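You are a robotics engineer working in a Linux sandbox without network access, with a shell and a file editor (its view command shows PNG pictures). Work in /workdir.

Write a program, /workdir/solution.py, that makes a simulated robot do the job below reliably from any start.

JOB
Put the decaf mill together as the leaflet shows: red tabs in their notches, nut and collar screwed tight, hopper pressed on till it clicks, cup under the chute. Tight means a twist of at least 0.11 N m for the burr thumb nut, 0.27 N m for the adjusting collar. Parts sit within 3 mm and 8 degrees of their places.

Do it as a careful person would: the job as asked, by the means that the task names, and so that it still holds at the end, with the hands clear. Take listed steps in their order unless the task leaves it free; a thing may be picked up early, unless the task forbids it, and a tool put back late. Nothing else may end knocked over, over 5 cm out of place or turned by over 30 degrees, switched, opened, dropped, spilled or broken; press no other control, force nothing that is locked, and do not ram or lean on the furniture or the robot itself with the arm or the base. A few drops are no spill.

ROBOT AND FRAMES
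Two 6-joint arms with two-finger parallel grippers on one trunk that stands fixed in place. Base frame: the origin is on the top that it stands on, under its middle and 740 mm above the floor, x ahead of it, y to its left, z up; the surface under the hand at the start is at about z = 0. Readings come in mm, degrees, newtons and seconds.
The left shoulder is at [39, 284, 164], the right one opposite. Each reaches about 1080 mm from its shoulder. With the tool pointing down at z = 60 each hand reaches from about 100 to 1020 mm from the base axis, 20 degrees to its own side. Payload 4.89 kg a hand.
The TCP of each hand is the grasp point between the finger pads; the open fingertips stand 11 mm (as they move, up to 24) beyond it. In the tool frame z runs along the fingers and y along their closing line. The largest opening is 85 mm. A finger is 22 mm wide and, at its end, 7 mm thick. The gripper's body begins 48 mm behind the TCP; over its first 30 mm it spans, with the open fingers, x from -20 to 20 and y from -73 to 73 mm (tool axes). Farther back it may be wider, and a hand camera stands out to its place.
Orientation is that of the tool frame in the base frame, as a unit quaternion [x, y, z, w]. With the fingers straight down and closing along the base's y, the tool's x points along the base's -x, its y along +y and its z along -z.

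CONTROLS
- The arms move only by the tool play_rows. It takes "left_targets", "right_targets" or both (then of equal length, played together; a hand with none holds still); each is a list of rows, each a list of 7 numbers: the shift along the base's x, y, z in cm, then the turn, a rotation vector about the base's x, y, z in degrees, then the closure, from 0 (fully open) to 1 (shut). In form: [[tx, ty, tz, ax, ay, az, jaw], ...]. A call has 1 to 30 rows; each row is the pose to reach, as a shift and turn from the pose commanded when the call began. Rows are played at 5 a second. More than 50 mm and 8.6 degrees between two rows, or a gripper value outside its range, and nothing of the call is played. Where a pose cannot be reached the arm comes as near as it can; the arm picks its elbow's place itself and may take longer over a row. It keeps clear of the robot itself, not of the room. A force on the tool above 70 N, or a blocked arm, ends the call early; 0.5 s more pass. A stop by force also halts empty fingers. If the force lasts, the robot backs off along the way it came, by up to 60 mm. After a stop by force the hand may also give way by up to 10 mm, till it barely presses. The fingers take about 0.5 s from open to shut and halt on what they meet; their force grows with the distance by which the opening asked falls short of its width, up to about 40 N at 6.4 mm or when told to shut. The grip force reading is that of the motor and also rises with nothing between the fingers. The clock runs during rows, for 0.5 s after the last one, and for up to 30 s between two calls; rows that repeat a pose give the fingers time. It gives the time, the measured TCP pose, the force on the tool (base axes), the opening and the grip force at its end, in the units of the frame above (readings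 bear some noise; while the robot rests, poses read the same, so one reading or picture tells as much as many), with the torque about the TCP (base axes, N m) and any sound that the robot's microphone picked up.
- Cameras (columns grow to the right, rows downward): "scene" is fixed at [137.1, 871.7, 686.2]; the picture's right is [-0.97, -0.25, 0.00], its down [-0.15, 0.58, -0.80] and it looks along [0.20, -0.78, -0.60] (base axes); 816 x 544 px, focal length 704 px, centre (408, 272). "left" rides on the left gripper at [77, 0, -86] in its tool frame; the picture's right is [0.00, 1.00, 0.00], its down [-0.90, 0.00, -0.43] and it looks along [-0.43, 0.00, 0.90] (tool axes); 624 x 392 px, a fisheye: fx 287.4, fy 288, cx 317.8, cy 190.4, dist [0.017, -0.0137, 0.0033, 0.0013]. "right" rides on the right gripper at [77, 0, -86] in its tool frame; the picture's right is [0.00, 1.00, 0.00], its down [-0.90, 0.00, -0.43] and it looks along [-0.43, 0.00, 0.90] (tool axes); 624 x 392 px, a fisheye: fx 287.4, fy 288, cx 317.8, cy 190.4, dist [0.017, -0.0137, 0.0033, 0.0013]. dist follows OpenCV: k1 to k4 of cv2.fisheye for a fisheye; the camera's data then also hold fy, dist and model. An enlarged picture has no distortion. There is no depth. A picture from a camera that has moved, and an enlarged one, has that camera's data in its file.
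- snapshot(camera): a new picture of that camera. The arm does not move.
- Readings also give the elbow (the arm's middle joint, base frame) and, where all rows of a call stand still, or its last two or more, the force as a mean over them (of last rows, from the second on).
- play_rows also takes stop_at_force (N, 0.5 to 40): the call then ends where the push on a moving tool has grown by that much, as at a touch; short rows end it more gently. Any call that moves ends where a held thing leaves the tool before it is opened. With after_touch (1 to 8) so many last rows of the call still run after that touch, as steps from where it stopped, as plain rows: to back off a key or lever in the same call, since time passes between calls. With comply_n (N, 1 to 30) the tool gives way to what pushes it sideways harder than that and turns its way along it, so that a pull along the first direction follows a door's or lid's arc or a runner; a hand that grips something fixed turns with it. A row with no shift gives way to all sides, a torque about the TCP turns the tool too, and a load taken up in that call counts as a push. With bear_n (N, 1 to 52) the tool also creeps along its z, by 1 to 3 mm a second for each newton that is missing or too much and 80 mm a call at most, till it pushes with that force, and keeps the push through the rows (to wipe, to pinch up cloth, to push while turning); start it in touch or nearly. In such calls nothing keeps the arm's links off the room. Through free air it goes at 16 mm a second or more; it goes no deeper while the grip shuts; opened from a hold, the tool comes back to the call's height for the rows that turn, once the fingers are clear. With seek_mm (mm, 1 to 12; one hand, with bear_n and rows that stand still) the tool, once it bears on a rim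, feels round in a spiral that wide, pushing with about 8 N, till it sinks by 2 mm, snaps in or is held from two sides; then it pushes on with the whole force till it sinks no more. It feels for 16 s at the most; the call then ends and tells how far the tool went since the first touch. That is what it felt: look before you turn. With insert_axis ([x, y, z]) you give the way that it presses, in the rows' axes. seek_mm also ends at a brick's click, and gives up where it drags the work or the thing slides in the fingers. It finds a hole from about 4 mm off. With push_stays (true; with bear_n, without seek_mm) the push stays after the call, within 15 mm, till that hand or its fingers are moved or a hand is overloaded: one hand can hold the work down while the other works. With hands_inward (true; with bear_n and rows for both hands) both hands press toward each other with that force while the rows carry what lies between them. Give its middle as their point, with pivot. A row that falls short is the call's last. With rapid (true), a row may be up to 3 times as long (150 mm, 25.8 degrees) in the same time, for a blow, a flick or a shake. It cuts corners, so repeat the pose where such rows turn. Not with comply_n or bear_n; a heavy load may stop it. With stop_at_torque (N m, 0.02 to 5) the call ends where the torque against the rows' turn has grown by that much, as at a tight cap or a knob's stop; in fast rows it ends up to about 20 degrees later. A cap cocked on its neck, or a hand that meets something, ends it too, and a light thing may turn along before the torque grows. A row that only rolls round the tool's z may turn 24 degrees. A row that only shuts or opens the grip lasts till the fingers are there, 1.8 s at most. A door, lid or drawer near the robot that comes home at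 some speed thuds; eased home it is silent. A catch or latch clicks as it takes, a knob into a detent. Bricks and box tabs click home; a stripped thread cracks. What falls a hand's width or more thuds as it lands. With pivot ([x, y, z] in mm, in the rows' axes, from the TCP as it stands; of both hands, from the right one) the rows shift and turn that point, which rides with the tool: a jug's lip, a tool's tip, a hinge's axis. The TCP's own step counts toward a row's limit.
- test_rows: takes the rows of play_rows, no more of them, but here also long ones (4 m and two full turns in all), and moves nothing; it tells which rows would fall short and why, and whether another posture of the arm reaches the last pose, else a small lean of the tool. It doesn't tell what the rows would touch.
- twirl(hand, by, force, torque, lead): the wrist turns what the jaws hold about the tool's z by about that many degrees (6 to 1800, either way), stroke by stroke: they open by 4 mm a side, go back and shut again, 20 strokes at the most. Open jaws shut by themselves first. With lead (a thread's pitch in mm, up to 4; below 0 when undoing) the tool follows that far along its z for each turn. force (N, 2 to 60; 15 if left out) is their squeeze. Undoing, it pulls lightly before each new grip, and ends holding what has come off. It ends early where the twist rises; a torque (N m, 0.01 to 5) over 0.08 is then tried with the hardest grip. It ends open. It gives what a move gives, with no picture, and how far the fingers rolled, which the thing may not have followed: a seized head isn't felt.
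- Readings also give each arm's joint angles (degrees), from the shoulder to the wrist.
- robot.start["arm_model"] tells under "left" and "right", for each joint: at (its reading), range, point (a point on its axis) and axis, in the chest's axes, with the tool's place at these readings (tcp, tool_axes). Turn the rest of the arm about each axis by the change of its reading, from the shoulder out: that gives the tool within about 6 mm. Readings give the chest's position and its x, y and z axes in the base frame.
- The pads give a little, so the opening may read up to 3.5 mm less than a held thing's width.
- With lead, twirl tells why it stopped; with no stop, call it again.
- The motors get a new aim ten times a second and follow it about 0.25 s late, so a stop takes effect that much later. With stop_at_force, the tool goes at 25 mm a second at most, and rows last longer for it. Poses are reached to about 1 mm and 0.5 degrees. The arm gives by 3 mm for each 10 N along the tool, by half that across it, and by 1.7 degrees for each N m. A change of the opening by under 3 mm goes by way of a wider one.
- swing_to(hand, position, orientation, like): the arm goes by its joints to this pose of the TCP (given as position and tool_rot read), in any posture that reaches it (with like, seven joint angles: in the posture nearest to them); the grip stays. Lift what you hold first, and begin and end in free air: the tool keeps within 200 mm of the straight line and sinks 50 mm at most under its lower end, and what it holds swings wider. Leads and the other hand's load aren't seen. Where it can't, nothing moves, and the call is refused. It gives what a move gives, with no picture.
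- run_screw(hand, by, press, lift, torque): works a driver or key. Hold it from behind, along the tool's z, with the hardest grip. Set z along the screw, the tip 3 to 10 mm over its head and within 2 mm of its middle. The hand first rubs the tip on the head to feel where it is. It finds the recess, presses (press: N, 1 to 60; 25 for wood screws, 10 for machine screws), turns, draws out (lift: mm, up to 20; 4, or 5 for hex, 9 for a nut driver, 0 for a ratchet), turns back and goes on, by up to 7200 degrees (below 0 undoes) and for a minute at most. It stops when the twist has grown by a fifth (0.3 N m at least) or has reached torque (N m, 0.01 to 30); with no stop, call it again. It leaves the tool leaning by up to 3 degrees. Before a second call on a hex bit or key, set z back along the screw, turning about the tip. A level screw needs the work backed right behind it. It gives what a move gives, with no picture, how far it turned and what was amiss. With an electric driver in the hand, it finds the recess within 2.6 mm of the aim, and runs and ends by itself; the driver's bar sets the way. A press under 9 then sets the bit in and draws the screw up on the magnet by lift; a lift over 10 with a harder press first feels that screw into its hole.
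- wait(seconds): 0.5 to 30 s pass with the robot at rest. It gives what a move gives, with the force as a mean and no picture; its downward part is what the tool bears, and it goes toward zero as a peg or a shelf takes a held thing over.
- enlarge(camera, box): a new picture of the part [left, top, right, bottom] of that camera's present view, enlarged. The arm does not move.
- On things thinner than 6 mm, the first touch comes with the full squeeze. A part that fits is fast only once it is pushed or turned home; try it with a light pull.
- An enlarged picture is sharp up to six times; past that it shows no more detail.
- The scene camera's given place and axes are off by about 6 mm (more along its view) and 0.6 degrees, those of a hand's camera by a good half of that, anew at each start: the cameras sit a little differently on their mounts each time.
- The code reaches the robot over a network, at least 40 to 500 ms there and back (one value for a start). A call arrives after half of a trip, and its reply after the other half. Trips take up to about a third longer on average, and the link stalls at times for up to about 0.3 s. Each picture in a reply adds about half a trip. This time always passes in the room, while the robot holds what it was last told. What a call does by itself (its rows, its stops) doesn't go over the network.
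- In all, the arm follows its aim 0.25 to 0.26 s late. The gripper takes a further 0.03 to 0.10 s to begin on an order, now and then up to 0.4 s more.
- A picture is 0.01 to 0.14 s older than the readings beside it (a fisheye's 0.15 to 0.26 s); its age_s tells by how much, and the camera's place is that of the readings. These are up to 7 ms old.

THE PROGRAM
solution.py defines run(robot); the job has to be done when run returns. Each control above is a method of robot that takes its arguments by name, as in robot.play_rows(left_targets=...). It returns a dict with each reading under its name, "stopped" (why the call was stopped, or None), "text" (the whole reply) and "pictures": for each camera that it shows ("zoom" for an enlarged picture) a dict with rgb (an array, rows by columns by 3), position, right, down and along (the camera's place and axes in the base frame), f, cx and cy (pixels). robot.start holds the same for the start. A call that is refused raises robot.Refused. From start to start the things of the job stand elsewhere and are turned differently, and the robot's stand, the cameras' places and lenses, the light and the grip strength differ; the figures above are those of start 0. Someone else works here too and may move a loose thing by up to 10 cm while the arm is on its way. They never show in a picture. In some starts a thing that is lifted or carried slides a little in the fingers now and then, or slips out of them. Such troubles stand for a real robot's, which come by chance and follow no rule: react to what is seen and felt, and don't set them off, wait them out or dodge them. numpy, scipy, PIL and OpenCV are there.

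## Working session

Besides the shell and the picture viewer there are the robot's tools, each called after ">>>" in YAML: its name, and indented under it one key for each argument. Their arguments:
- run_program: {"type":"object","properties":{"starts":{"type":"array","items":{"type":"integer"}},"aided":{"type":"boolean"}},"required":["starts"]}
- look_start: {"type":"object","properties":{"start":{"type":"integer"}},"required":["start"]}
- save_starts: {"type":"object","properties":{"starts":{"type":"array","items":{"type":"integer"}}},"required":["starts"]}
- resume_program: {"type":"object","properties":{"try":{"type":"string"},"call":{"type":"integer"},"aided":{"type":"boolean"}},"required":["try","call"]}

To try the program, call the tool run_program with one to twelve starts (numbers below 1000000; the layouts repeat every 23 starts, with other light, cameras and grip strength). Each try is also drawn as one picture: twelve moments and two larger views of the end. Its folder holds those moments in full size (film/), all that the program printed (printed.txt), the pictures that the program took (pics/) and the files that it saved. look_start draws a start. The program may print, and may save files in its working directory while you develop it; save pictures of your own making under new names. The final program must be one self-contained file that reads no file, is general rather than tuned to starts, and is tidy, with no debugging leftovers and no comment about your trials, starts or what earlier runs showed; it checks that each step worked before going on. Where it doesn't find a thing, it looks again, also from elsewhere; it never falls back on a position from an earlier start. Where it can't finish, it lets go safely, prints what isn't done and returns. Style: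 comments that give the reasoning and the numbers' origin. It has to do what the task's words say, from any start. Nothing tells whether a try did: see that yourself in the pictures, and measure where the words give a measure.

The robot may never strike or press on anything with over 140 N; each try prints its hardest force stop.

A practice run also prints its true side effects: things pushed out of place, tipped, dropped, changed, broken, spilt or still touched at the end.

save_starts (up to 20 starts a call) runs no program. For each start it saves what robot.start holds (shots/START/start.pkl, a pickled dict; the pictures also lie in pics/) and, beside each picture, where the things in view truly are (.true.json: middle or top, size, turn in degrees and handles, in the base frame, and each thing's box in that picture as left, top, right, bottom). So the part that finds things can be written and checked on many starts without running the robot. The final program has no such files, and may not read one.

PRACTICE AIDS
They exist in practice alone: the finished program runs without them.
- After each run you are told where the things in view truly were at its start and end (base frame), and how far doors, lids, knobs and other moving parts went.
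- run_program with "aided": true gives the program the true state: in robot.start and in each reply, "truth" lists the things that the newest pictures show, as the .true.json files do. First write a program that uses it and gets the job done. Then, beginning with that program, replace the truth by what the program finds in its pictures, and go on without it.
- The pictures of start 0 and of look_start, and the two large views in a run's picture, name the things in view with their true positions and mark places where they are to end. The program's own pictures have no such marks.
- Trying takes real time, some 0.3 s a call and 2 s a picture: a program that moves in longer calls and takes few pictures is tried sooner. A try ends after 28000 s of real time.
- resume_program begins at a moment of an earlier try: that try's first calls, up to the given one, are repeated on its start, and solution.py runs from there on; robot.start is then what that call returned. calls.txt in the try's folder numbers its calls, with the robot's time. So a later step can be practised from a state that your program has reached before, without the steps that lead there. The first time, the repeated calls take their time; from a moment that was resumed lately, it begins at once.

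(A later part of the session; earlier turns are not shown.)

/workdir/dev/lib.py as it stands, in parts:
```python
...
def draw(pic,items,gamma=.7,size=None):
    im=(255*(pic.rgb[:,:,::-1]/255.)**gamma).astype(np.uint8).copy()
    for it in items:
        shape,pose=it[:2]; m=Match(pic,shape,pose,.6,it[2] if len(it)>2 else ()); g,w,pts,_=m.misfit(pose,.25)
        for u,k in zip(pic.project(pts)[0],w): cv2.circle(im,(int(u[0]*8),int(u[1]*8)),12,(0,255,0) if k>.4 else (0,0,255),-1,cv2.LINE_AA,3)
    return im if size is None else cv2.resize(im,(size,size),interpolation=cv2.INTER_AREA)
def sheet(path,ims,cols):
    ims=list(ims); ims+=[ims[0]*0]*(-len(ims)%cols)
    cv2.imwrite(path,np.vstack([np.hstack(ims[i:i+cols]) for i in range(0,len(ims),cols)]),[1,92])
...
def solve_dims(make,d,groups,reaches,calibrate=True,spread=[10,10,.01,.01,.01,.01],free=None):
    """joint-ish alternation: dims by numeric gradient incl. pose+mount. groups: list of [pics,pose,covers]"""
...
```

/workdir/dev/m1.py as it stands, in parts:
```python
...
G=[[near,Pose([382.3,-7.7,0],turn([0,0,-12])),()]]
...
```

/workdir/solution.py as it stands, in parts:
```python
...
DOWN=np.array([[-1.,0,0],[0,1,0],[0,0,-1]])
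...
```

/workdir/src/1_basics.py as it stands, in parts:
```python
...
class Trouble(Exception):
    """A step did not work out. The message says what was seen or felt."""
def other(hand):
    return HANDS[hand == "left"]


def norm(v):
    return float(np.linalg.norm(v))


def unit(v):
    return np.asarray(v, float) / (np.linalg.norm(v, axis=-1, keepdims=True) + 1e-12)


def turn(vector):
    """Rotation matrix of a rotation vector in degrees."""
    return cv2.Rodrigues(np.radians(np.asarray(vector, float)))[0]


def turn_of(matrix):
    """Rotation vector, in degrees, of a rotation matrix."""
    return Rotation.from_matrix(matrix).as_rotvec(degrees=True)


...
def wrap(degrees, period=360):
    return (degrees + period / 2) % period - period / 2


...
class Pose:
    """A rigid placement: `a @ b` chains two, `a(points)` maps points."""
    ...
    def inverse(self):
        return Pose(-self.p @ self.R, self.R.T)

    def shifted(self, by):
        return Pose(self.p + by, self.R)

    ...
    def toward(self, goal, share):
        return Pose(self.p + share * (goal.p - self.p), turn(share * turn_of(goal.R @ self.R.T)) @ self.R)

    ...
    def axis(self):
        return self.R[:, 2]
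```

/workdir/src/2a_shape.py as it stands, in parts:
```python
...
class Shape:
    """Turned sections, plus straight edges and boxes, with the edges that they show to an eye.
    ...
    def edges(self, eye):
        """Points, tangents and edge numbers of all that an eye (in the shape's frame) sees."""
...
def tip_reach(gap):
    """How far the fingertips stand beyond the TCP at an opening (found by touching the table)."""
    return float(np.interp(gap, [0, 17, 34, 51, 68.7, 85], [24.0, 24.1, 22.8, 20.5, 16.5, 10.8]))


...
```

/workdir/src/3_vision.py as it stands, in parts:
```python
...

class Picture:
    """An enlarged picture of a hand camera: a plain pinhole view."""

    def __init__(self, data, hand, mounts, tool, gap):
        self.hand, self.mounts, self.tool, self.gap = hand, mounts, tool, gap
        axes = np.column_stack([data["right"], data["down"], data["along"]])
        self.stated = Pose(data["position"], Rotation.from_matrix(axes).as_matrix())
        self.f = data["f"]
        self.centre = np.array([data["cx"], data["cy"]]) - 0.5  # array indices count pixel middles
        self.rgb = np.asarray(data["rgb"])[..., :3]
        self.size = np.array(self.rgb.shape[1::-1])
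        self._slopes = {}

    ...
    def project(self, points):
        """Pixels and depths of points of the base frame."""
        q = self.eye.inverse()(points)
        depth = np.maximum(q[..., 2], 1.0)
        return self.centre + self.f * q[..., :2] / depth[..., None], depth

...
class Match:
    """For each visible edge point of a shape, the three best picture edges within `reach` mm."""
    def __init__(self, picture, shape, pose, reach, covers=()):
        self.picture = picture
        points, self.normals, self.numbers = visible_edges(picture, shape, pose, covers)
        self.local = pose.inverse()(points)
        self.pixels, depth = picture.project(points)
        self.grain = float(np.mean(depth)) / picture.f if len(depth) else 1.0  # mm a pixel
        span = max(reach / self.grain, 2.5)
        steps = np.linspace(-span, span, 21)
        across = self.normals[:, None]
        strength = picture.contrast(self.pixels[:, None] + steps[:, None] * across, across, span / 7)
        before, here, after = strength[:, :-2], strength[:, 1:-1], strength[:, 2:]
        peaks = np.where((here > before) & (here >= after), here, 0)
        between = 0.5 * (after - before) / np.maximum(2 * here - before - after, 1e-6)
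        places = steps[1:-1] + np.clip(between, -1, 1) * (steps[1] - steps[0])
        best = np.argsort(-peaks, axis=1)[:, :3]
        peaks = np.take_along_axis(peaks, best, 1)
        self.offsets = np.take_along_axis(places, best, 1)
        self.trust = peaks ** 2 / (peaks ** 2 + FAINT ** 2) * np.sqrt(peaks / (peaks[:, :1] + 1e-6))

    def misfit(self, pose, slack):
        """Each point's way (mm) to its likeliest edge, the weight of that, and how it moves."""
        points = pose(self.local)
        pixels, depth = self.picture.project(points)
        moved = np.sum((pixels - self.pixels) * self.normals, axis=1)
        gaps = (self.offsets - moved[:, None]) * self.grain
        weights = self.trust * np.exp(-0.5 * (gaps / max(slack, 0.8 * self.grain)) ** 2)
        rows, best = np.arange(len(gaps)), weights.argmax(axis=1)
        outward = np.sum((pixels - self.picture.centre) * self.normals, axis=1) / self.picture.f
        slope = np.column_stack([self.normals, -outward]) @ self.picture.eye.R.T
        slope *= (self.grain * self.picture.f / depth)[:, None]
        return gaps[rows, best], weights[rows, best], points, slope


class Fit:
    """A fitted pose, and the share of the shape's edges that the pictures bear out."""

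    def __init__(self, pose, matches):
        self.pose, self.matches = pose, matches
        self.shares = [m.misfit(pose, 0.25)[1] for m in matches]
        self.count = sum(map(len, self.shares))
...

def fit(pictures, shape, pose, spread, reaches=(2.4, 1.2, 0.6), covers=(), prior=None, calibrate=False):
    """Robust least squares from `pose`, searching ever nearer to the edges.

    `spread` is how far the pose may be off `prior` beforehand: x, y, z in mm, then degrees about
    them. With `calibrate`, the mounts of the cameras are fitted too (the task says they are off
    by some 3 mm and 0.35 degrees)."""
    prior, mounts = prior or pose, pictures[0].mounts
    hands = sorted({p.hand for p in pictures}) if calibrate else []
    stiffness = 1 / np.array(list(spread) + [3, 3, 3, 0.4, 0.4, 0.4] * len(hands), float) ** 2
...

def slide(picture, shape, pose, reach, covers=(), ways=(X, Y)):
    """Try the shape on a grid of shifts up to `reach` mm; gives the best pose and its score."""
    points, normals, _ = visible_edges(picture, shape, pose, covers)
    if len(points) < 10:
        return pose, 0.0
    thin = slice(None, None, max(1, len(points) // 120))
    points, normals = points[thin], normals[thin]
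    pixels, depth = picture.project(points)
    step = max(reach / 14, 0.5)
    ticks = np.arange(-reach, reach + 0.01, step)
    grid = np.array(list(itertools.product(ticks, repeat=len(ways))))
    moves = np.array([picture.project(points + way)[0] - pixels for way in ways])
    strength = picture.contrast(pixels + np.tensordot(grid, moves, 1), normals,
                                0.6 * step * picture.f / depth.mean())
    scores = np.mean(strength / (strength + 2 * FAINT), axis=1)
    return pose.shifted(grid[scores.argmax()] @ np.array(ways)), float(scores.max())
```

```bash
cd /workdir; python3 - <<'E'
s=open('src/3_vision.py').read()
a=s.index('def fit(pictures'); b=s.index('def slide(')
new='''def improve(matches, pose, prior, spread, slack, hands=()):
    """One Gauss-Newton step. `spread` is how far the pose may be off `prior` beforehand: x, y, z
    in mm, then degrees about them. The mounts of the cameras of `hands` are fitted too; the task
    says that they are off by some 3 mm and 0.35 degrees."""
    mounts = matches[0].picture.mounts
    stiffness = 1 / np.array(list(spread) + [3, 3, 3, 0.35, 0.35, 0.35] * len(hands), float) ** 2
    off = [pose.p - prior.p, turn_of(pose.R @ prior.R.T)]
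    for hand in hands:
        off += [mounts[hand].p, turn_of(mounts[hand].R)]
    normal, pull = np.diag(stiffness), -stiffness * np.concatenate(off)
    for match in matches:
        gaps, weights, points, slope = match.misfit(pose, slack)
        rows = np.zeros((len(gaps), len(stiffness)))
        rows[:, :3], rows[:, 3:6] = slope, np.radians(np.cross(points - pose.p, slope))
        if hands:
            eye, k = match.picture.eye, 6 + 6 * hands.index(match.picture.hand)
            rows[:, k:k + 3] = -slope @ eye.R
            rows[:, k + 3:k + 6] = -np.radians(np.cross(points - eye.p, slope)) @ eye.R
        # Neighbouring points err alike: a picture is worth about 60 independent ones.
        weights = weights * min(1, 60 / max(len(gaps), 1)) / max(slack, match.grain) ** 2
        normal += rows.T @ (rows * weights[:, None])
        pull += rows.T @ (gaps * weights)
    step = np.linalg.solve(normal, pull)
    for hand, change in zip(hands, step[6:].reshape(-1, 6)):
        mounts[hand] = mounts[hand] @ Pose(change[:3], turn(change[3:]))
    return Pose(pose.p + step[:3], turn(step[3:6]) @ pose.R)


def fit(pictures, shape, pose, spread, reaches=(2.4, 1.2, 0.6), covers=(), prior=None):
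    """Robust least squares from `pose`, searching ever nearer to the edges."""
    prior = prior or pose
    for reach in reaches:
        matches = [Match(p, shape, pose, reach, covers) for p in pictures]
        for slack in reach * np.array([0.6, 0.5, 0.4, 0.3, 0.3]):
            pose = improve(matches, pose, prior, spread, slack)
    return Fit(pose, matches)


def calibrate(fits, spread):
    """Find a camera's true mount: the one with which single pictures of one thing agree."""
    matches = [m.settled(f.pose) for f in fits for m in f.matches]
    pose = prior = fits[0].pose
    for _ in range(4):
        pose = improve(matches, pose, prior, spread, 0.2, [matches[0].picture.hand])
    return pose


'''
s=s[:a]+new+s[b:]
s=s.replace('''        self.picture = picture
        points, self.normals''','''        self.picture, self.sure = picture, False
        points, self.normals''')
s=s.replace('''        weights = self.trust * np.exp(-0.5 * (gaps / max(slack, 0.8 * self.grain)) ** 2)
''','''        width = np.inf if self.sure else max(slack, 0.8 * self.grain)
        weights = self.trust * np.exp(-0.5 * (gaps / width) ** 2)
''')
s=s.replace('''        return gaps[rows, best], weights[rows, best], points, slope
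''','''        return gaps[rows, best], weights[rows, best], points, slope

    def settled(self, pose):
        """Keep only the edges that `pose` matches, and hold to them however the pose changes."""
        gaps, weights, points, _ = self.misfit(pose, 0.2)
        self.pixels, self.sure = self.picture.project(points)[0], True
        self.offsets, self.trust = gaps[:, None] / self.grain, weights[:, None]
        return self
''')
open('src/3_vision.py','w').write(s)
E
cat > dev/m3.py <<'E'
exec(open('/workdir/dev/m1.py').read().split("def make")[0])
def make(ri,ro,zt,rt,rs,zs,zb,zg,rg,rb,xf,xb,w,zp,bv,cx,c0,c1,zc,g0,g1,gz,gd,gy,kx,kz,kw,kz0,top=167):
    L=[((xf,-50,0),(xf,50,0)),((xb,-50,0),(xb,50,0)),((xf-bv,-50,zp),(xf-bv,50,zp))]
    for s in (-1,1):
        L+=[((-50,s*w,0),(120,s*w,0)),((50,s*(w-bv),zp),(120,s*(w-bv),zp)),((kx,s*kw,kz),(46,s*kw,kz0))]
    L+=[((kx,-kw,kz),(kx,kw,kz))]
    for r in (c0,c1):
        A=np.radians(np.arange(100,261,16)); P=[(cx+r*np.cos(a),r*np.sin(a),zc) for a in A]; L+=list(zip(P,P[1:]))
    return Shape([[(ri,zb),(ro,zb),(ro,zt),(ri,zt)],[(0,zb),(rs,zb),(rs,zs),(rt,top),(0,top)]],[(ri,zt),(ro,zt),(rt,top),(rs,zs),(rg,zg),(rb,zb)],[(rs,135,rs,155)],L,boxes=[((-54,-49.5,5),(44,49.5,zb-.8)),((xb+1,-w+1,.5),(xf-1,w-1,zp-1))])
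d=dict(ri=23.2,ro=27.7,zt=137,rt=2.83,rs=3.97,zs=165.7,zb=125.1,zg=131,rg=27.7,rb=27.7,xf=128,xb=-60,w=55,zp=10,bv=1,cx=80,c0=28.5,c1=32.5,zc=15,g0=0,g1=0,gz=0,gd=0,gy=0,kx=72,kz=98,kw=13,kz0=119)
S0=Shape(make(**d).sections,make(**d).rims,make(**d).walls,boxes=make(**d).boxes); G=[]
for h in HANDS:
    fits=[]
    for p in near:
        if p.hand==h:
            e=p.eye.R; q,s=slide(p,S0,Pose([382,-7,0],turn([0,0,168])),10,ways=(e[:,0],e[:,1])); fits.append(fit([p],S0,q,[3,3,3,.01,.01,.01],(1.5,1,.6)))
    pose=calibrate(fits,[10,10,10,.01,.01,.01]); print(h,pose.p,mounts[h].p,turn_of(mounts[h].R))
    G.append([[p for p in near if p.hand==h],Pose(pose.p,pose.R),()])
solve_dims(lambda **k:Shape(make(**k).sections,make(**k).rims,make(**k).walls,boxes=make(**k).boxes),d,G,[1,1,1,.7,.7,.7,.5,.5,.5],spread=[10,10,10,.01,.01,.01],free='ri ro zt rt rs zs zb zg rg rb'.split())
print([g[1].p for g in G])
for g,h in zip(G,HANDS): g[0]=[p for p in pics if p.hand==h]
S=solve_dims(make,d,G,[3]*5+[2]*5+[1]*5,calibrate=False,spread=[.01,.01,.01,.01,.01,2],free='xf xb w zp bv cx c0 c1 zc kx kz kw kz0'.split())
print([(g[1].p,turn_of(g[1].R)) for g in G])
pose=G[0][1]
sheet('view/a.jpg',[draw(p,[(S,pose)],.5,size=624) for p in (wide[6],front[1],front[2])],3)
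E
time python3 dev/m3.py
```

```text
left [382.62  -7.84  -0.22] [ 1.59 -2.9  -1.11] [ 0.17  0.07 -0.54]
right [381.82  -7.46   0.13] [-1.16  2.28 -2.74] [-0.07  0.46 -0.59]
{'ri': 22.88, 'ro': 27.78, 'zt': 136.08, 'rt': 2.79, 'rs': 4.0, 'zs': 165.83, 'zb': 124.82, 'zg': 131.84, 'rg': 28.17, 'rb': 27.8, 'xf': 128.0, 'xb': -60.0, 'w': 55.0, 'zp': 10.0, 'bv': 1.0, 'cx': 80.0, 'c0': 28.5, 'c1': 32.5, 'zc': 15.0, 'g0': 0.0, 'g1': 0.0, 'gz': 0.0, 'gd': 0.0, 'gy': 0.0, 'kx': 72.0, 'kz': 98.0, 'kw': 13.0, 'kz0': 119.0}
[array([382.61,  -7.88,  -0.1 ]), array([381.8 ,  -7.37,   0.38])]
{'ri': 22.88, 'ro': 27.78, 'zt': 136.08, 'rt': 2.79, 'rs': 4.0, 'zs': 165.83, 'zb': 124.82, 'zg': 131.84, 'rg': 28.17, 'rb': 27.8, 'xf': 127.18, 'xb': -57.35, 'w': 54.23, 'zp': 11.19, 'bv': -0.6, 'cx': 82.05, 'c0': 30.09, 'c1': 30.64, 'zc': 15.96, 'g0': 0.0, 'g1': 0.0, 'gz': 0.0, 'gd': 0.0, 'gy': 0.0, 'kx': 75.51, 'kz': 97.96, 'kw': 12.73, 'kz0': 118.93}
[(array([382.61,  -7.88,  -0.08]), array([ -0.  ,   0.01, 167.93])), (array([381.8 ,  -7.37,   0.39]), array([ -0.01,  -0.03, 168.25]))]
real	0m29.398s
user	0m25.969s
sys	0m1.502s
```

View /workdir/view/a.jpg

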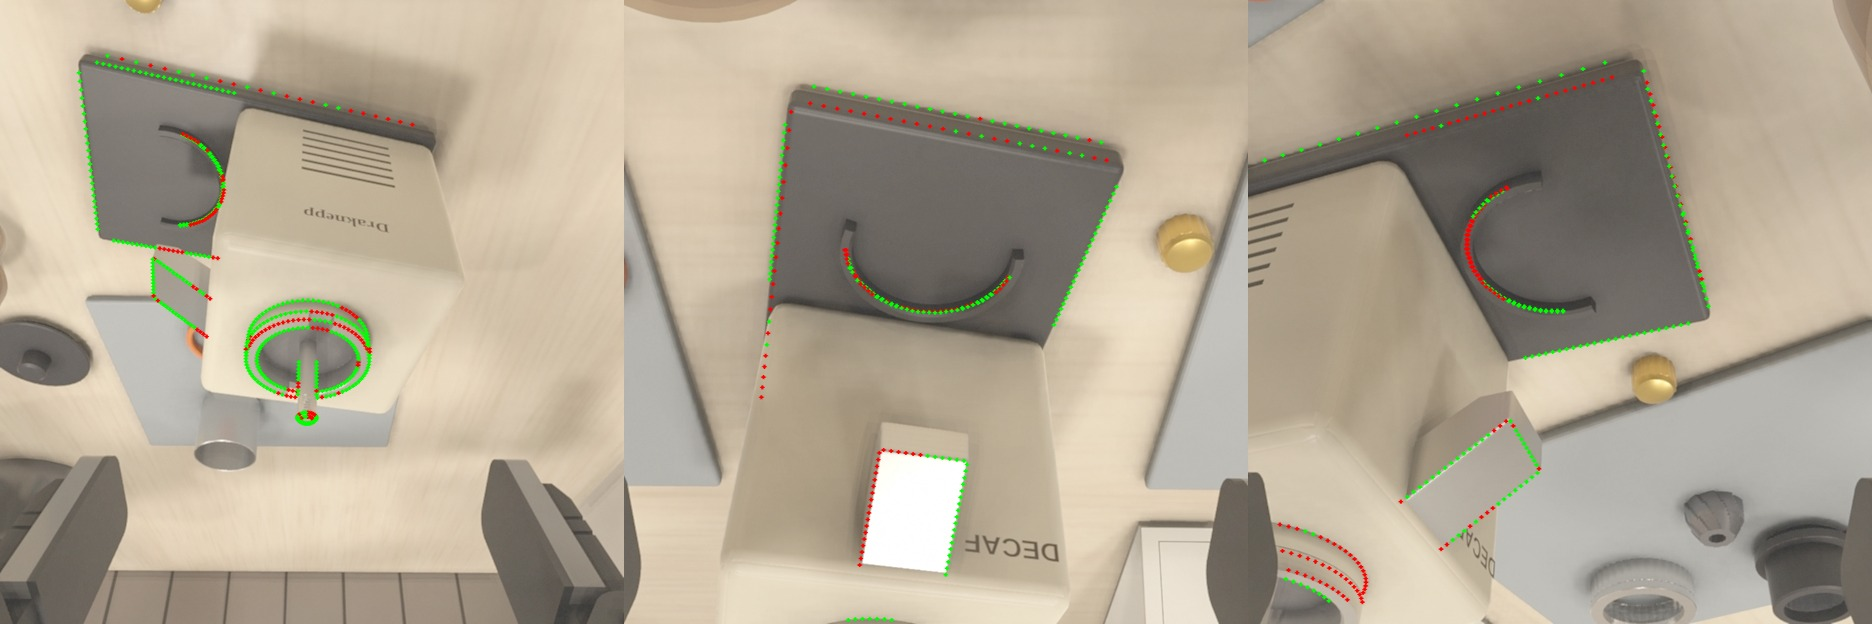

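```bash
cd /workdir
cat > src/4_kinematics.py <<'E'
# ---------------------------------------------------------------------------------------------
# The arms' geometry. The robot keeps clear of itself but not of the room, so paths are checked
# here. Lengths are those of robot.start["arm_model"]; the right arm mirrors the left one.
# Joints: base, shoulder, elbow, three of the wrist.
# ---------------------------------------------------------------------------------------------

BASE = np.array([60.0, 420.0, 164.0])
UPPER_ARM, FOREARM, WRIST, HAND = 425.0, 392.0, 100.0, 242.0
UPPER_ARM_SIDE, FOREARM_SIDE, WRIST_SIDE = 138.0, 7.0, 134.0  # offsets from the base axis
MIRROR = {"left": np.array([1.0, 1, 1]), "right": np.array([1.0, -1, 1])}
# The joints' ranges less 5 degrees; the middle wrist joint also keeps off its singular 0.
LOWEST = np.array([-165.0, -90, 12, -61, 18, -170])
HIGHEST = np.array([165.0, 107, 159, 268, 162, 170])
CAMERA = Pose([77, 0, -86], turn(-25.44 * Y) @ turn(90 * Z))  # in the tool frame


def links(joints):
    """For rows of joint angles of a left arm: its sideways axis, joint centres and tool frames."""
    q = np.radians(np.atleast_2d(joints)).T[:, :, None]
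    ahead = np.cos(q[0]) * X - np.sin(q[0]) * Y
    side = np.sin(q[0]) * X + np.cos(q[0]) * Y

    def leaning(a):
        return np.sin(a) * ahead + np.cos(a) * Z

    elbow = BASE + UPPER_ARM * leaning(q[1])
    wrist = elbow + FOREARM * leaning(q[1] + q[2])
    pitch = q[1] + q[2] - q[3] + np.pi / 2
    neck = leaning(pitch)
    palm = wrist - WRIST_SIDE * side + WRIST * neck
    z = np.sin(q[4]) * leaning(pitch + np.pi / 2) - np.cos(q[4]) * side
    x = -np.cos(q[5]) * neck + np.sin(q[5]) * np.cross(z, neck)
    return side, elbow, wrist, palm, palm + HAND * z, np.stack([x, np.cross(z, x), z], axis=-1)


def tool_at(hand, joints):
    place, axes = (part[0] for part in links(joints)[-2:])
    flip = MIRROR[hand]
    return Pose(place * flip, flip[:, None] * axes * flip)


def joints_for(hand, tool):
    """Joint angles for a tool pose, in the posture that the arms start in; None if out of reach."""
    flip = MIRROR[hand]
    x, _, z = (flip[:, None] * tool.R * flip).T
    palm = tool.p * flip - HAND * z - BASE
    out = np.hypot(palm[0], palm[1])
    if out < WRIST_SIDE + 5:
        return None
    pan = np.arctan2(palm[1], palm[0]) + np.arcsin(WRIST_SIDE / out)
    ahead, side = np.array([np.cos(pan), np.sin(pan), 0]), np.array([-np.sin(pan), np.cos(pan), 0])
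    neck = unit(np.cross(z, side))
    r, h = (palm - WRIST * neck) @ ahead, (palm - WRIST * neck) @ Z
    cosine = (r * r + h * h - UPPER_ARM ** 2 - FOREARM ** 2) / (2 * UPPER_ARM * FOREARM)
    if abs(cosine) > 1:
        return None
    bend = np.arccos(cosine)
    lean = np.arctan2(r, h) - np.arctan2(FOREARM * np.sin(bend), UPPER_ARM + FOREARM * cosine)
    pitch = np.arctan2(neck @ ahead, neck @ Z)
    q = np.degrees([-pan, lean, bend, lean + bend - pitch + np.pi / 2, np.arccos(np.clip(-z @ side, -1, 1)),
                    np.arctan2(x @ np.cross(z, neck), -x @ neck)])
    q[0], q[3] = wrap(q[0]), wrap(q[3] - 104) + 104
    return q if np.all((q >= LOWEST) & (q <= HIGHEST)) else None


def hand_balls(gap):
    """Balls (x, y, z, radius) in the tool frame that fill the gripper and its camera."""
    tip, inner = tip_reach(gap), gap / 2
    balls = [(0, 0, -140, 41), (0, 0, -112, 40), (78, 0, -92, 23), (50, 0, -108, 14), (-36, 0, -100, 22),
             (0, 0, -68, 21)]
    for s in (-1, 1):
        balls += [(x, s * (inner + 3.5), tip - z, 3.6) for x in (-7.5, 0, 7.5) for z in (3.5, 10, 18)]
        balls += [(x, s * (inner + 7), tip - z, 7.2) for x in (-4, 4) for z in (13, 24, 34)]
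        balls += [(x, s * (inner + 8), tip - 46, 11) for x in (-9, 9)]
        balls += [(0, s * (inner + 19), tip - 50, 13), (0, s * (47 + gap / 8), tip - 72, 15),
                  (0, s * (52 + gap / 12), -84, 15), (0, s * 22, -72, 22)]
    return np.array(balls, float)


def arm_balls(hand, joints, carried):
    """Balls that fill the arm: centres (rows of joints, balls, 3), radii, and each one's link.

    Links: 0 shoulder, 1 upper arm, 2 elbow and forearm, 3 wrist, 4 what the tool frame carries."""
    side, elbow, wrist, palm, tcp, axes = links(joints)
    base, z = BASE + 0 * side, axes[:, :, 2]
    neck = wrist - WRIST_SIDE * side
    rods = ((0, base - 120 * Z, base + 10 * Z, 64, 4),
            (0, base - 40 * side, base - 150 * side, 63, 4),
            (1, base - UPPER_ARM_SIDE * side, elbow - UPPER_ARM_SIDE * side, 56, 10),
            (2, elbow - 150 * side, elbow - 10 * side, 63, 4),
            (2, elbow - FOREARM_SIDE * side, wrist - FOREARM_SIDE * side, 45, 10),
            (3, wrist + 12 * side, neck, 44, 4),
            (3, neck - 0.2 * (palm - neck), palm, 44, 4),
            (3, palm - 20 * z, palm + 70 * z, 43, 3))
    centres = [a[:, None] + (b - a)[:, None] * np.linspace(0, 1, n)[:, None] for _, a, b, _, n in rods]
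    centres.append(tcp[:, None] + np.einsum("nij,bj->nbi", axes, carried[:, :3] * MIRROR[hand]))
    radii = np.concatenate([[r] * n for *_, r, n in rods] + [carried[:, 3]])
    link = np.concatenate([[k] * n for k, *_, n in rods] + [[4] * len(carried)])
    return np.concatenate(centres, axis=1) * MIRROR[hand], radii, link


class Block:
    """An obstacle: a box between two corners, or with `round` the cylinder that fits in it."""

    def __init__(self, pose, low, high, round=False):
        self.local = (pose @ Pose(np.add(low, high) / 2)).inverse()
        self.half, self.round = np.subtract(high, low) / 2, round

    def distance(self, points):
        q = np.abs(self.local(points))
        if self.round:
            q = np.stack([np.hypot(q[..., 0], q[..., 1]), q[..., 2]], axis=-1)
        q = q - self.half[-q.shape[-1]:]
        return np.linalg.norm(np.maximum(q, 0), axis=-1) + np.minimum(q.max(axis=-1), 0)


# The camera mast on the trunk: foot, bracket, leaning pole and head.
MAST = [Block(Pose(), (-52, -52, 0), (52, 52, 95), round=True),
        Block(Pose(), (-110, -29, 85), (72, 29, 118)),
        Block(Pose((5, 0, 110), turn(-15 * Y)), (-22, -22, 0), (22, 22, 720), round=True),
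        Block(Pose(), (-230, -70, 780), (-70, 70, 950))]


E
cat > dev/k1.py <<'E'
exec(open('/workdir/dev/lib.py').read())
ims=[]; worst=0
for s in range(23):
    d=pickle.load(open(f'shots/{s}/start.pkl','rb')); c=d['pictures']['scene']; im=c['rgb'][:,:,::-1].copy()
    E=Pose(c['position'],np.column_stack([c['right'],c['down'],c['along']])).inverse()
    def circ(P,r,col):
        q=E(P)
        if q[2]>100: cv2.circle(im,(int(c['cx']+c['f']*q[0]/q[2]),int(c['cy']+c['f']*q[1]/q[2])),int(max(1,r*c['f']/q[2])),col,1)
    for h in HANDS:
        q=np.delete(d[h+'_joint angles'],2); t=tool_at(h,q); T=Pose(d[h+'_position'],Rotation.from_quat(d[h+'_tool_rot']).as_matrix())
        if s<3: print(h,t.p-T.p,turn_of(t.R@T.R.T),joints_for(h,T)-q,(T@CAMERA).p-d['pictures'][h]['position'],(T@CAMERA).R[:,2]-d['pictures'][h]['along'])
        worst=max(worst,norm(t.p-T.p))
        C,R,_=arm_balls(h,q,hand_balls(85))
        for P,r in zip(C[0],R): circ(P,r,(0,255,0))
    for b in MAST:
        for k in itertools.product((-1,1),(-1,1),np.linspace(-1,1,2 if b.half[2]<300 else 12)): circ(b.local.inverse()(b.half*k),2,(0,0,255))
    if s in (17,18,20,0): ims.append(im)
print(worst); sheet('view/a.jpg',ims,2)
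rng=np.random.default_rng(0)
for i in range(4):
    q=rng.uniform(LOWEST,HIGHEST)*[.5,.5,1,1,1,1]; print(q,joints_for('right',tool_at('right',q)))
E
python3 dev/k1.py
```

```text
left [ 0.09  0.59 -0.11] [-0.  0.  0.] [ 0.06  0.02 -0.04 -0.02  0.    0.06] [-0.3 -0.8  0. ] [0. 0. 0.]
right [-0.1   0.    0.24] [ 0. -0.  0.] [-0.    0.01  0.02  0.03  0.   -0.  ] [-1.4 -0.4 -0.4] [0. 0. 0.]
left [-0.35 -0.12 -0.55] [ 0.02  0.1  -0.  ] [-0.02 -0.02 -0.03  0.05  0.   -0.02] [ 0.1 -0.3 -0.1] [-0.  0. -0.]
right [-0.17 -0.03  0.  ] [ 0.  0. -0.] [ 0.    0.02 -0.02  0.    0.    0.  ] [-0.1 -1.4 -0.5] [-0.  0. -0.]
left [ 0.18 -0.03 -0.12] [-0.05  0.03 -0.  ] [ 0.03 -0.01 -0.   -0.01  0.05  0.03] [0.63 0.4  0.05] [-0.  0. -0.]
right [ 0.01 -0.06 -0.3 ] [ 0. -0.  0.] [ 0.01 -0.   -0.04 -0.04  0.    0.01] [ 0.6 -1.2 -0.9] [-0.  0. -0.]
1.0129608130358252
[ 22.6  -18.43  18.02 -55.56 135.11 140.34] None
[  17.59   26.86   91.91  246.64  135.48 -169.07] [  17.59   26.86   91.91  246.64  135.48 -169.07]
[ 58.97 -41.69 119.26  -3.21 142.3   14.1 ] [ 58.97 -41.69 119.26  -3.21 142.3   14.1 ]
[-33.05  -3.37  16.16 -20.11 114.57  50.04] [-33.05  -3.37  16.16 -20.11 114.57  50.04]
```

View /workdir/view/a.jpg

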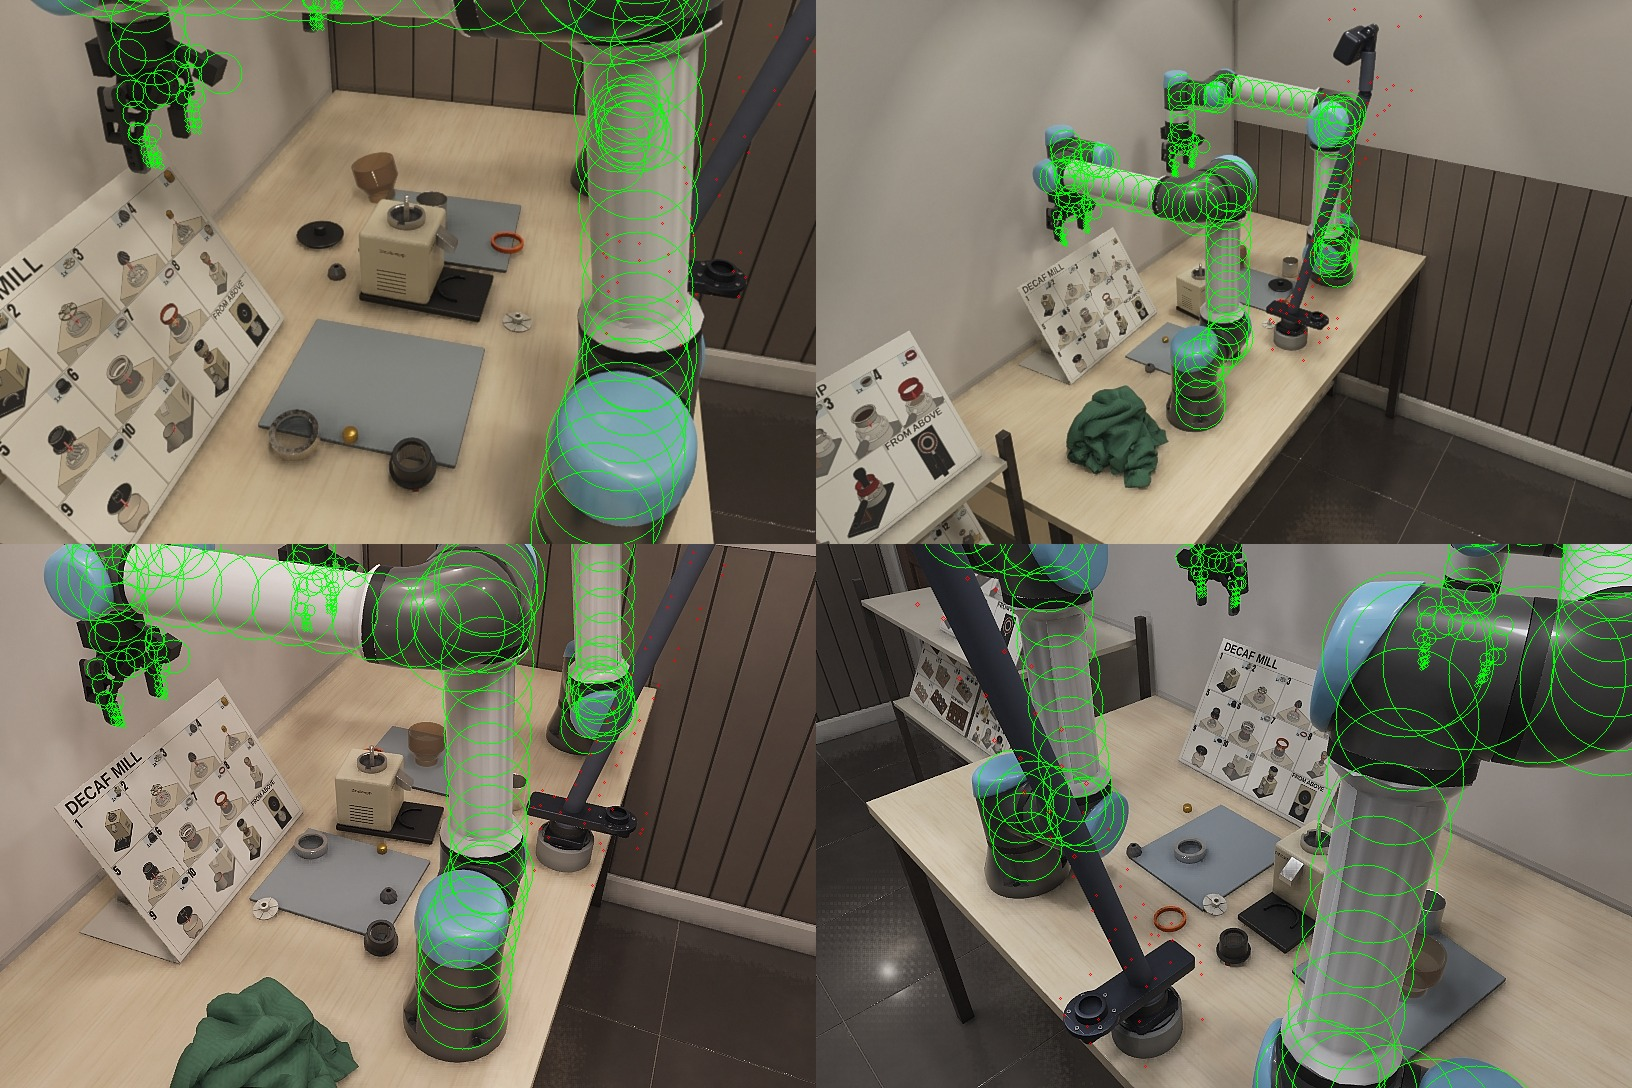

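```bash
cd /workdir; grep -m1 "commanded pose now" runs/007_start14/printed.txt; python3 - <<'E'
s=open('src/4_kinematics.py').read()
s=s.replace("turn(-15 * Y)), (-22, -22, 0), (22, 22, 720)","turn(-12.5 * Y)), (-22, -22, 0), (22, 22, 720)").replace("(-110, -29, 85), (72, 29, 118)","(-105, -29, 85), (70, 29, 116)").replace("(-230, -70, 780), (-70, 70, 950)","(-200, -70, 780), (-60, 70, 950)")
s=s.replace('''        Block(Pose(), (-200, -70, 780), (-60, 70, 950))]
''','''        Block(Pose(), (-200, -70, 780), (-60, 70, 950))]
FEET = [Block(Pose((60, side * 420, 0)), (-76, -76, 0), (76, 76, 40), round=True) for side in (-1, 1)]
''')
s=s.replace('''CAMERA = Pose([77, 0, -86], turn(-25.44 * Y) @ turn(90 * Z))  # in the tool frame
''','')
open('src/4_kinematics.py','w').write(s)
E
cat > src/5_rig.py <<'E'
class Rig:
    """The robot's controls, in poses of the base frame, with paths kept clear of the room."""

    ROOMY = 14  # mm kept from everything on the way; long moves end up to 3 mm off

    def __init__(self, robot):
        self.robot, self.now = robot, robot.start
        self.jaw = {hand: float(np.clip(1 - self.gap(hand) / 85, 0, 1)) for hand in HANDS}
        self.load = {hand: np.zeros((0, 4)) for hand in HANDS}  # balls that fill a held part
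        self.room = {}  # name: list of Blocks
        self.mounts = {hand: Pose() for hand in HANDS}  # true camera, seen from the stated one
        self.lens = {hand: robot.start["pictures"][hand] for hand in HANDS}
        self.camera = {hand: self.tool(hand).inverse() @ camera_pose(self.lens[hand]) for hand in HANDS}
        self.random = np.random.default_rng(0)

    # --- readings

    def tool(self, hand):
        return Pose(self.now[hand + "_position"], Rotation.from_quat(self.now[hand + "_tool_rot"]).as_matrix())

    def joints(self, hand):
        return np.delete(np.array(self.now[hand + "_joint angles"], float), 2)  # the third is a dummy

    def gap(self, hand):
        return float(self.now[hand + "_finger_gap"])

    def force(self, hand):
        return np.array(self.now[hand + "_force"], float)

    def call(self, control, **arguments):
        self.now = getattr(self.robot, control)(**arguments)
        return self.now

    def steady_force(self, hand, seconds=0.5):
        self.call("wait", seconds=seconds)
        return self.force(hand)

    # --- pictures

    def aiming(self, hand, point, R, distance, row=0.0):
        """The tool pose that has `point` on the camera's axis, or `row` degrees above it."""
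        camera = self.camera[hand]
        return Pose(point - R @ camera(distance * (turn(row * X) @ Z)), R)

    def enlarge(self, hand, box):
        box = np.clip(np.round(box), 0, [624, 392, 624, 392]).astype(int).tolist()
        data = self.robot.enlarge(camera=hand, box=box)["pictures"]["zoom"]
        # The camera's pose is given with more digits than the tool's, so take the tool's from it.
        return Picture(data, hand, self.mounts, camera_pose(data) @ self.camera[hand].inverse(), self.gap(hand))

    def photo(self, hand, point, radius):
        """An enlarged picture of the ball of this radius round a point."""
        q = (self.tool(hand) @ self.camera[hand] @ self.mounts[hand]).inverse()(point)
        lens = self.lens[hand]
        off_axis = np.arctan2(np.hypot(q[0], q[1]), q[2])  # the fisheye is equidistant to 1 %
        middle = np.array([lens["cx"], lens["cy"]]) + lens["f"] * off_axis * unit(q[:2])
        half = np.clip(lens["f"] * np.arctan(radius / norm(q)), 48, 150)  # 48: no more detail below
        middle = np.clip(middle, half, np.array([624, 392]) - half)
        return self.enlarge(hand, np.concatenate([middle - half, middle + half]))

    # --- moves

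    def play(self, hand, poses, opening=None, **options):
        """Run through tool poses; gives the reason for a stop, or None."""
        if opening is not None:
            self.jaw[hand] = float(np.clip(1 - opening / 85, 0, 1))
        start = self.tool(hand)
        for first in range(0, len(poses), 30):
            rows = [np.concatenate([(pose.p - start.p) / 10, turn_of(pose.R @ start.R.T), [self.jaw[hand]]]).tolist()
                    for pose in poses[first:first + 30]]
            if self.call("play_rows", **{hand + "_targets": rows}, **options)["stopped"]:
                return self.now["stopped"]
            start = poses[first + len(rows) - 1]
        return None

    def line(self, hand, goal, step=20.0, degrees=6.0, **options):
        """Go straight to a pose, `step` mm or `degrees` a row (rows are 0.2 s)."""
        start = self.tool(hand)
        count = int(np.ceil(max(norm(goal.p - start.p) / step, norm(turn_of(goal.R @ start.R.T)) / degrees, 1)))
        return self.play(hand, [start.toward(goal, k / count) for k in range(1, count + 1)], **options)

    def settle(self, hand, goal, within=0.5, tries=6):
        """The joints stick by about a millimetre, so correct by the readings till near enough."""
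        for attempt in range(tries):
            tool = self.tool(hand)
            off = (goal.p - tool.p) @ goal.R
            if norm(off * [1, 1, 0.6]) < within and norm(turn_of(goal.R @ tool.R.T)) < 0.5:
                return
            self.line(hand, tool.toward(goal, 0.75 if attempt else 1.0), step=4)

    def grip(self, hand, opening):
        self.play(hand, [self.tool(hand)], opening)

    # --- paths

    def carried(self, hand, gap=None):
        return np.vstack([hand_balls(self.gap(hand) if gap is None else gap), self.load[hand]])

    def clearance(self, hand, joints, carried=None, ignore=(), partner=True):
        """For rows of joint angles, the least distance (mm) to the room, the robot and itself."""
        carried = self.carried(hand) if carried is None else carried
        centres, radii, link = arm_balls(hand, joints, carried)
        least = self._apart(centres, radii, link >= 3, centres, radii, link <= 1)
        least = np.minimum(least, self._apart(centres, radii, link == 4, centres, radii, link == 2))
        if partner:
            second = arm_balls(other(hand), self.joints(other(hand)), self.carried(other(hand)))
            least = np.minimum(least, self._apart(centres, radii, link >= 0, *second[:2], second[2] >= 0))
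        moving, size = centres[:, link > 0], radii[link > 0]
        for block in MAST + FEET + [b for name, blocks in self.room.items() if name not in ignore for b in blocks]:
            least = np.minimum(least, (block.distance(moving) - size).min(axis=1))
        # Rows can only steer the arm while its wrist is well ahead of the base's axis.
        side, _, _, palm = links(joints)[:4]
        return np.minimum(least, np.sum((palm - BASE) * np.cross(side, Z), axis=1) - 70)

    @staticmethod
    def _apart(a, size_a, of_a, b, size_b, of_b):
        a, b = a[:, of_a], b[:, of_b]
        squares = (a * a).sum(-1)[:, :, None] + (b * b).sum(-1)[:, None] - 2 * a @ b.transpose(0, 2, 1)
        return (np.sqrt(np.maximum(squares, 0)) - size_a[of_a][:, None] - size_b[of_b]).min(axis=(1, 2))

    def rate(self, hand, tools, **conditions):
        """The clearance of each tool pose; far below zero for those out of reach."""
        found = [joints_for(hand, tool) for tool in tools]
        reached = [k for k, q in enumerate(found) if q is not None]
        least = np.full(len(tools), -999.0)
        for first in range(0, len(reached), 200):
            batch = reached[first:first + 200]
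            least[batch] = self.clearance(hand, np.array([found[k] for k in batch]), **conditions)
        return least

    def find_path(self, hand, goal):
        """Joint waypoints to `goal`: direct, else over the top, else by two growing trees."""
        start = self.joints(hand)
        near_ends = np.minimum(self.clearance(hand, np.array([start, goal])), self.ROOMY) - 1

        def free(a, b):
            way = np.linspace(a, b, int(np.abs(b - a) @ [1, 1, 0.8, 0.4, 0.4, 0.15] / 1.2) + 2)
            # Near an end that is itself tight, ask for no more room than that end has.
            needed = [room + 0.7 * np.abs(way - end)[:, :5].max(axis=1) for room, end in zip(near_ends, (start, goal))]
            return bool(np.all(self.clearance(hand, way) >= np.minimum(np.minimum(*needed), self.ROOMY - 1)))

        def raised(joints, height):
            tool = tool_at(hand, joints)
            high = joints_for(hand, tool.shifted(Z * max(height - tool.p[2], 0)))
            return joints if high is None else high

        def shortened(path):
            short = [path[0]]
            while len(path) > 1:
                path = path[next(k for k in range(len(path) - 1, 0, -1) if k == 1 or free(path[0], path[k])):]
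                short.append(path[0])
            return short

        for height in (0, 150, 240, 330, 420):
            path = [start, raised(start, height), raised(goal, height), goal]
            if all(free(a, b) for a, b in zip(path, path[1:])):
                return shortened(path)
        trees = [[[start]], [[goal]]]  # each entry is a whole path from its root
        low = np.maximum(np.minimum(start, goal) - [50, 50, 50, 70, 25, 40], LOWEST)
        high = np.minimum(np.maximum(start, goal) + [50, 30, 30, 50, 25, 40], HIGHEST)
        for k in range(700):
            target = self.random.uniform(low, high)
            branch = min(trees[k % 2], key=lambda path: norm(path[-1] - target))
            target = branch[-1] + (target - branch[-1]) * min(1, self.random.uniform(10, 60) / norm(target - branch[-1]))
            if free(branch[-1], target):
                trees[k % 2].append(branch + [target])
                facing = min(trees[1 - k % 2], key=lambda path: norm(path[-1] - target))
                if free(facing[-1], target):
                    path = branch + [target] + facing[::-1]
                    return shortened(path[::-1] if k % 2 else path)
        raise Trouble(f"no clear path for the {hand} arm")

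    def follow(self, hand, path, speed):
        """Play joint waypoints as rows of at most `speed` mm, easing in and out of each leg."""
        poses, true_start = [], self.tool(hand)
        for a, b in zip(path, path[1:]):
            fine = [tool_at(hand, q) for q in np.linspace(a, b, 25)]
            effort = np.cumsum([0] + [max(norm(v.p - u.p) / speed, norm(turn_of(v.R @ u.R.T)) / 7.5,
                                          np.abs(b - a)[:4].max() / 24 / 7.0, 1e-6) for u, v in zip(fine, fine[1:])])
            count = int(np.ceil(effort[-1])) + 1
            strides = np.array([0.5] + [1] * (count - 2) + [0.5])
            shares = np.interp(np.cumsum(strides) / strides.sum() * effort[-1], effort, np.linspace(0, 1, 25))
            poses += [tool_at(hand, a + share * (b - a)) for share in shares]
        slip = true_start.p - tool_at(hand, path[0]).p  # the joints read to 0.1 degree only
        stopped = self.play(hand, [pose.shifted(slip) for pose in poses])
        if stopped or norm(self.tool(hand).p - poses[-1].p) > 12:
            raise Trouble(f"the {hand} arm did not get where it was sent ({stopped})")

    def make_way(self, hand, tools, carried=None):
        """Park the other arm, by the smallest move, where it leaves these tool poses free."""
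        idle = other(hand)
        wanted = [q for q in (joints_for(hand, tool) for tool in tools) if q is not None]
        centres, radii, _ = arm_balls(hand, np.array(wanted), self.carried(hand) if carried is None else carried)
        centres, radii = centres.reshape(1, -1, 3), np.tile(radii, len(wanted))

        def room_left(joints):
            balls, size, link = arm_balls(idle, joints, self.carried(idle))
            return self._apart(balls, size, link >= 0, centres, radii, radii > 0)

        present = self.joints(idle)
        enough = min(60, 0.8 * min(np.hypot(*(centres[0] - BASE * MIRROR[idle])[:, :2].T) - radii - 64))
        if room_left(present)[0] >= enough:
            return
        # Postures with the tool pointing down: an easy one, a drawn-in one and two upright ones.
        parks = np.array([(pan, lean, bend, lean + bend, 90, np.clip(present[5], -90, 90))
                          for pan in range(-150, 151, 15) for lean, bend in ((-15, 95), (-35, 105), (-25, 60), (-5, 25))],
                         float)
        parks = parks[self.clearance(idle, parks) > 30]
        left = np.array([room_left(park)[0] for park in parks])
        cost = np.abs(parks - present) @ [1, 0.5, 0.5, 0, 0, 0] + 20 * np.maximum(enough - left, 0)
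        for park in parks[np.argsort(cost)[:3]]:
            try:
                return self.follow(idle, self.find_path(idle, park), 42)
            except Trouble:
                continue
        raise Trouble(f"the {idle} arm cannot get out of the way")

    def travel(self, hand, goal, then=()):
        """Go to a tool pose by a clear path; `then` are poses that are to be free afterwards."""
        joints = joints_for(hand, goal)
        if joints is None:
            raise Trouble(f"a pose is out of the {hand} arm's reach")
        self.make_way(hand, [goal, *then])
        self.follow(hand, self.find_path(hand, joints), 30 if len(self.load[hand]) else 42)


E
python3 - <<'E'
s=open('/workdir/src/3_vision.py').read()
s=s.replace('''class Picture:''','''def camera_pose(data):
    axes = np.column_stack([data["right"], data["down"], data["along"]])
    return Pose(data["position"], Rotation.from_matrix(axes).as_matrix())


class Picture:''')
s=s.replace('''        axes = np.column_stack([data["right"], data["down"], data["along"]])
        self.stated = Pose(data["position"], Rotation.from_matrix(axes).as_matrix())
''','''        self.stated = camera_pose(data)
''')
open('/workdir/src/3_vision.py','w').write(s)
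E
cat > dev/t5.py <<'E'
import pickle,time
def run(robot):
    rig=Rig(robot); O=Pose()
    reach=max(max(arm_balls(h,rig.joints(h),rig.carried(h))[0][0,:,0]) for h in HANDS)
    rig.room['walls']=[Block(O,(max(615,reach+60),-2000,-100),(2000,2000,3000)),Block(O,(-2000,-2000,-100),(2000,-670,3000))]
    rig.room['unseen']=[Block(O,(-200,-800,-100),(900,1200,180)),Block(O,(440,-20,0),(900,620,268))]
    out=[]
    for h,(x,y) in (('left',(420,170)),('right',(420,-170)),('right',(200,-100)),('left',(200,100))):
        t=time.time(); rig.travel(h,Pose((x,y,380),DOWN)); print(h,rig.tool(h).p,rig.joints(h),rig.joints(other(h)),rig.now['clock'],round(time.time()-t,1))
        for box in ((108,15,328,235),(308,15,528,235)):
            p=rig.enlarge(h,box)
E
cat src/[1-5]*.py dev/t5.py > solution.py
```

```text
touch t 17.9 p [439.2, 159.8, 18.8] F [-1.5, 1.0, 1.6] T [-0.07, 0.01, -0.02] gap 85.2 0.1 stop stopped in row 22 (left hand): the force on the tool changed by as much as was asked; the commanded pose now lies on the row's line, as far along as the tool got
```

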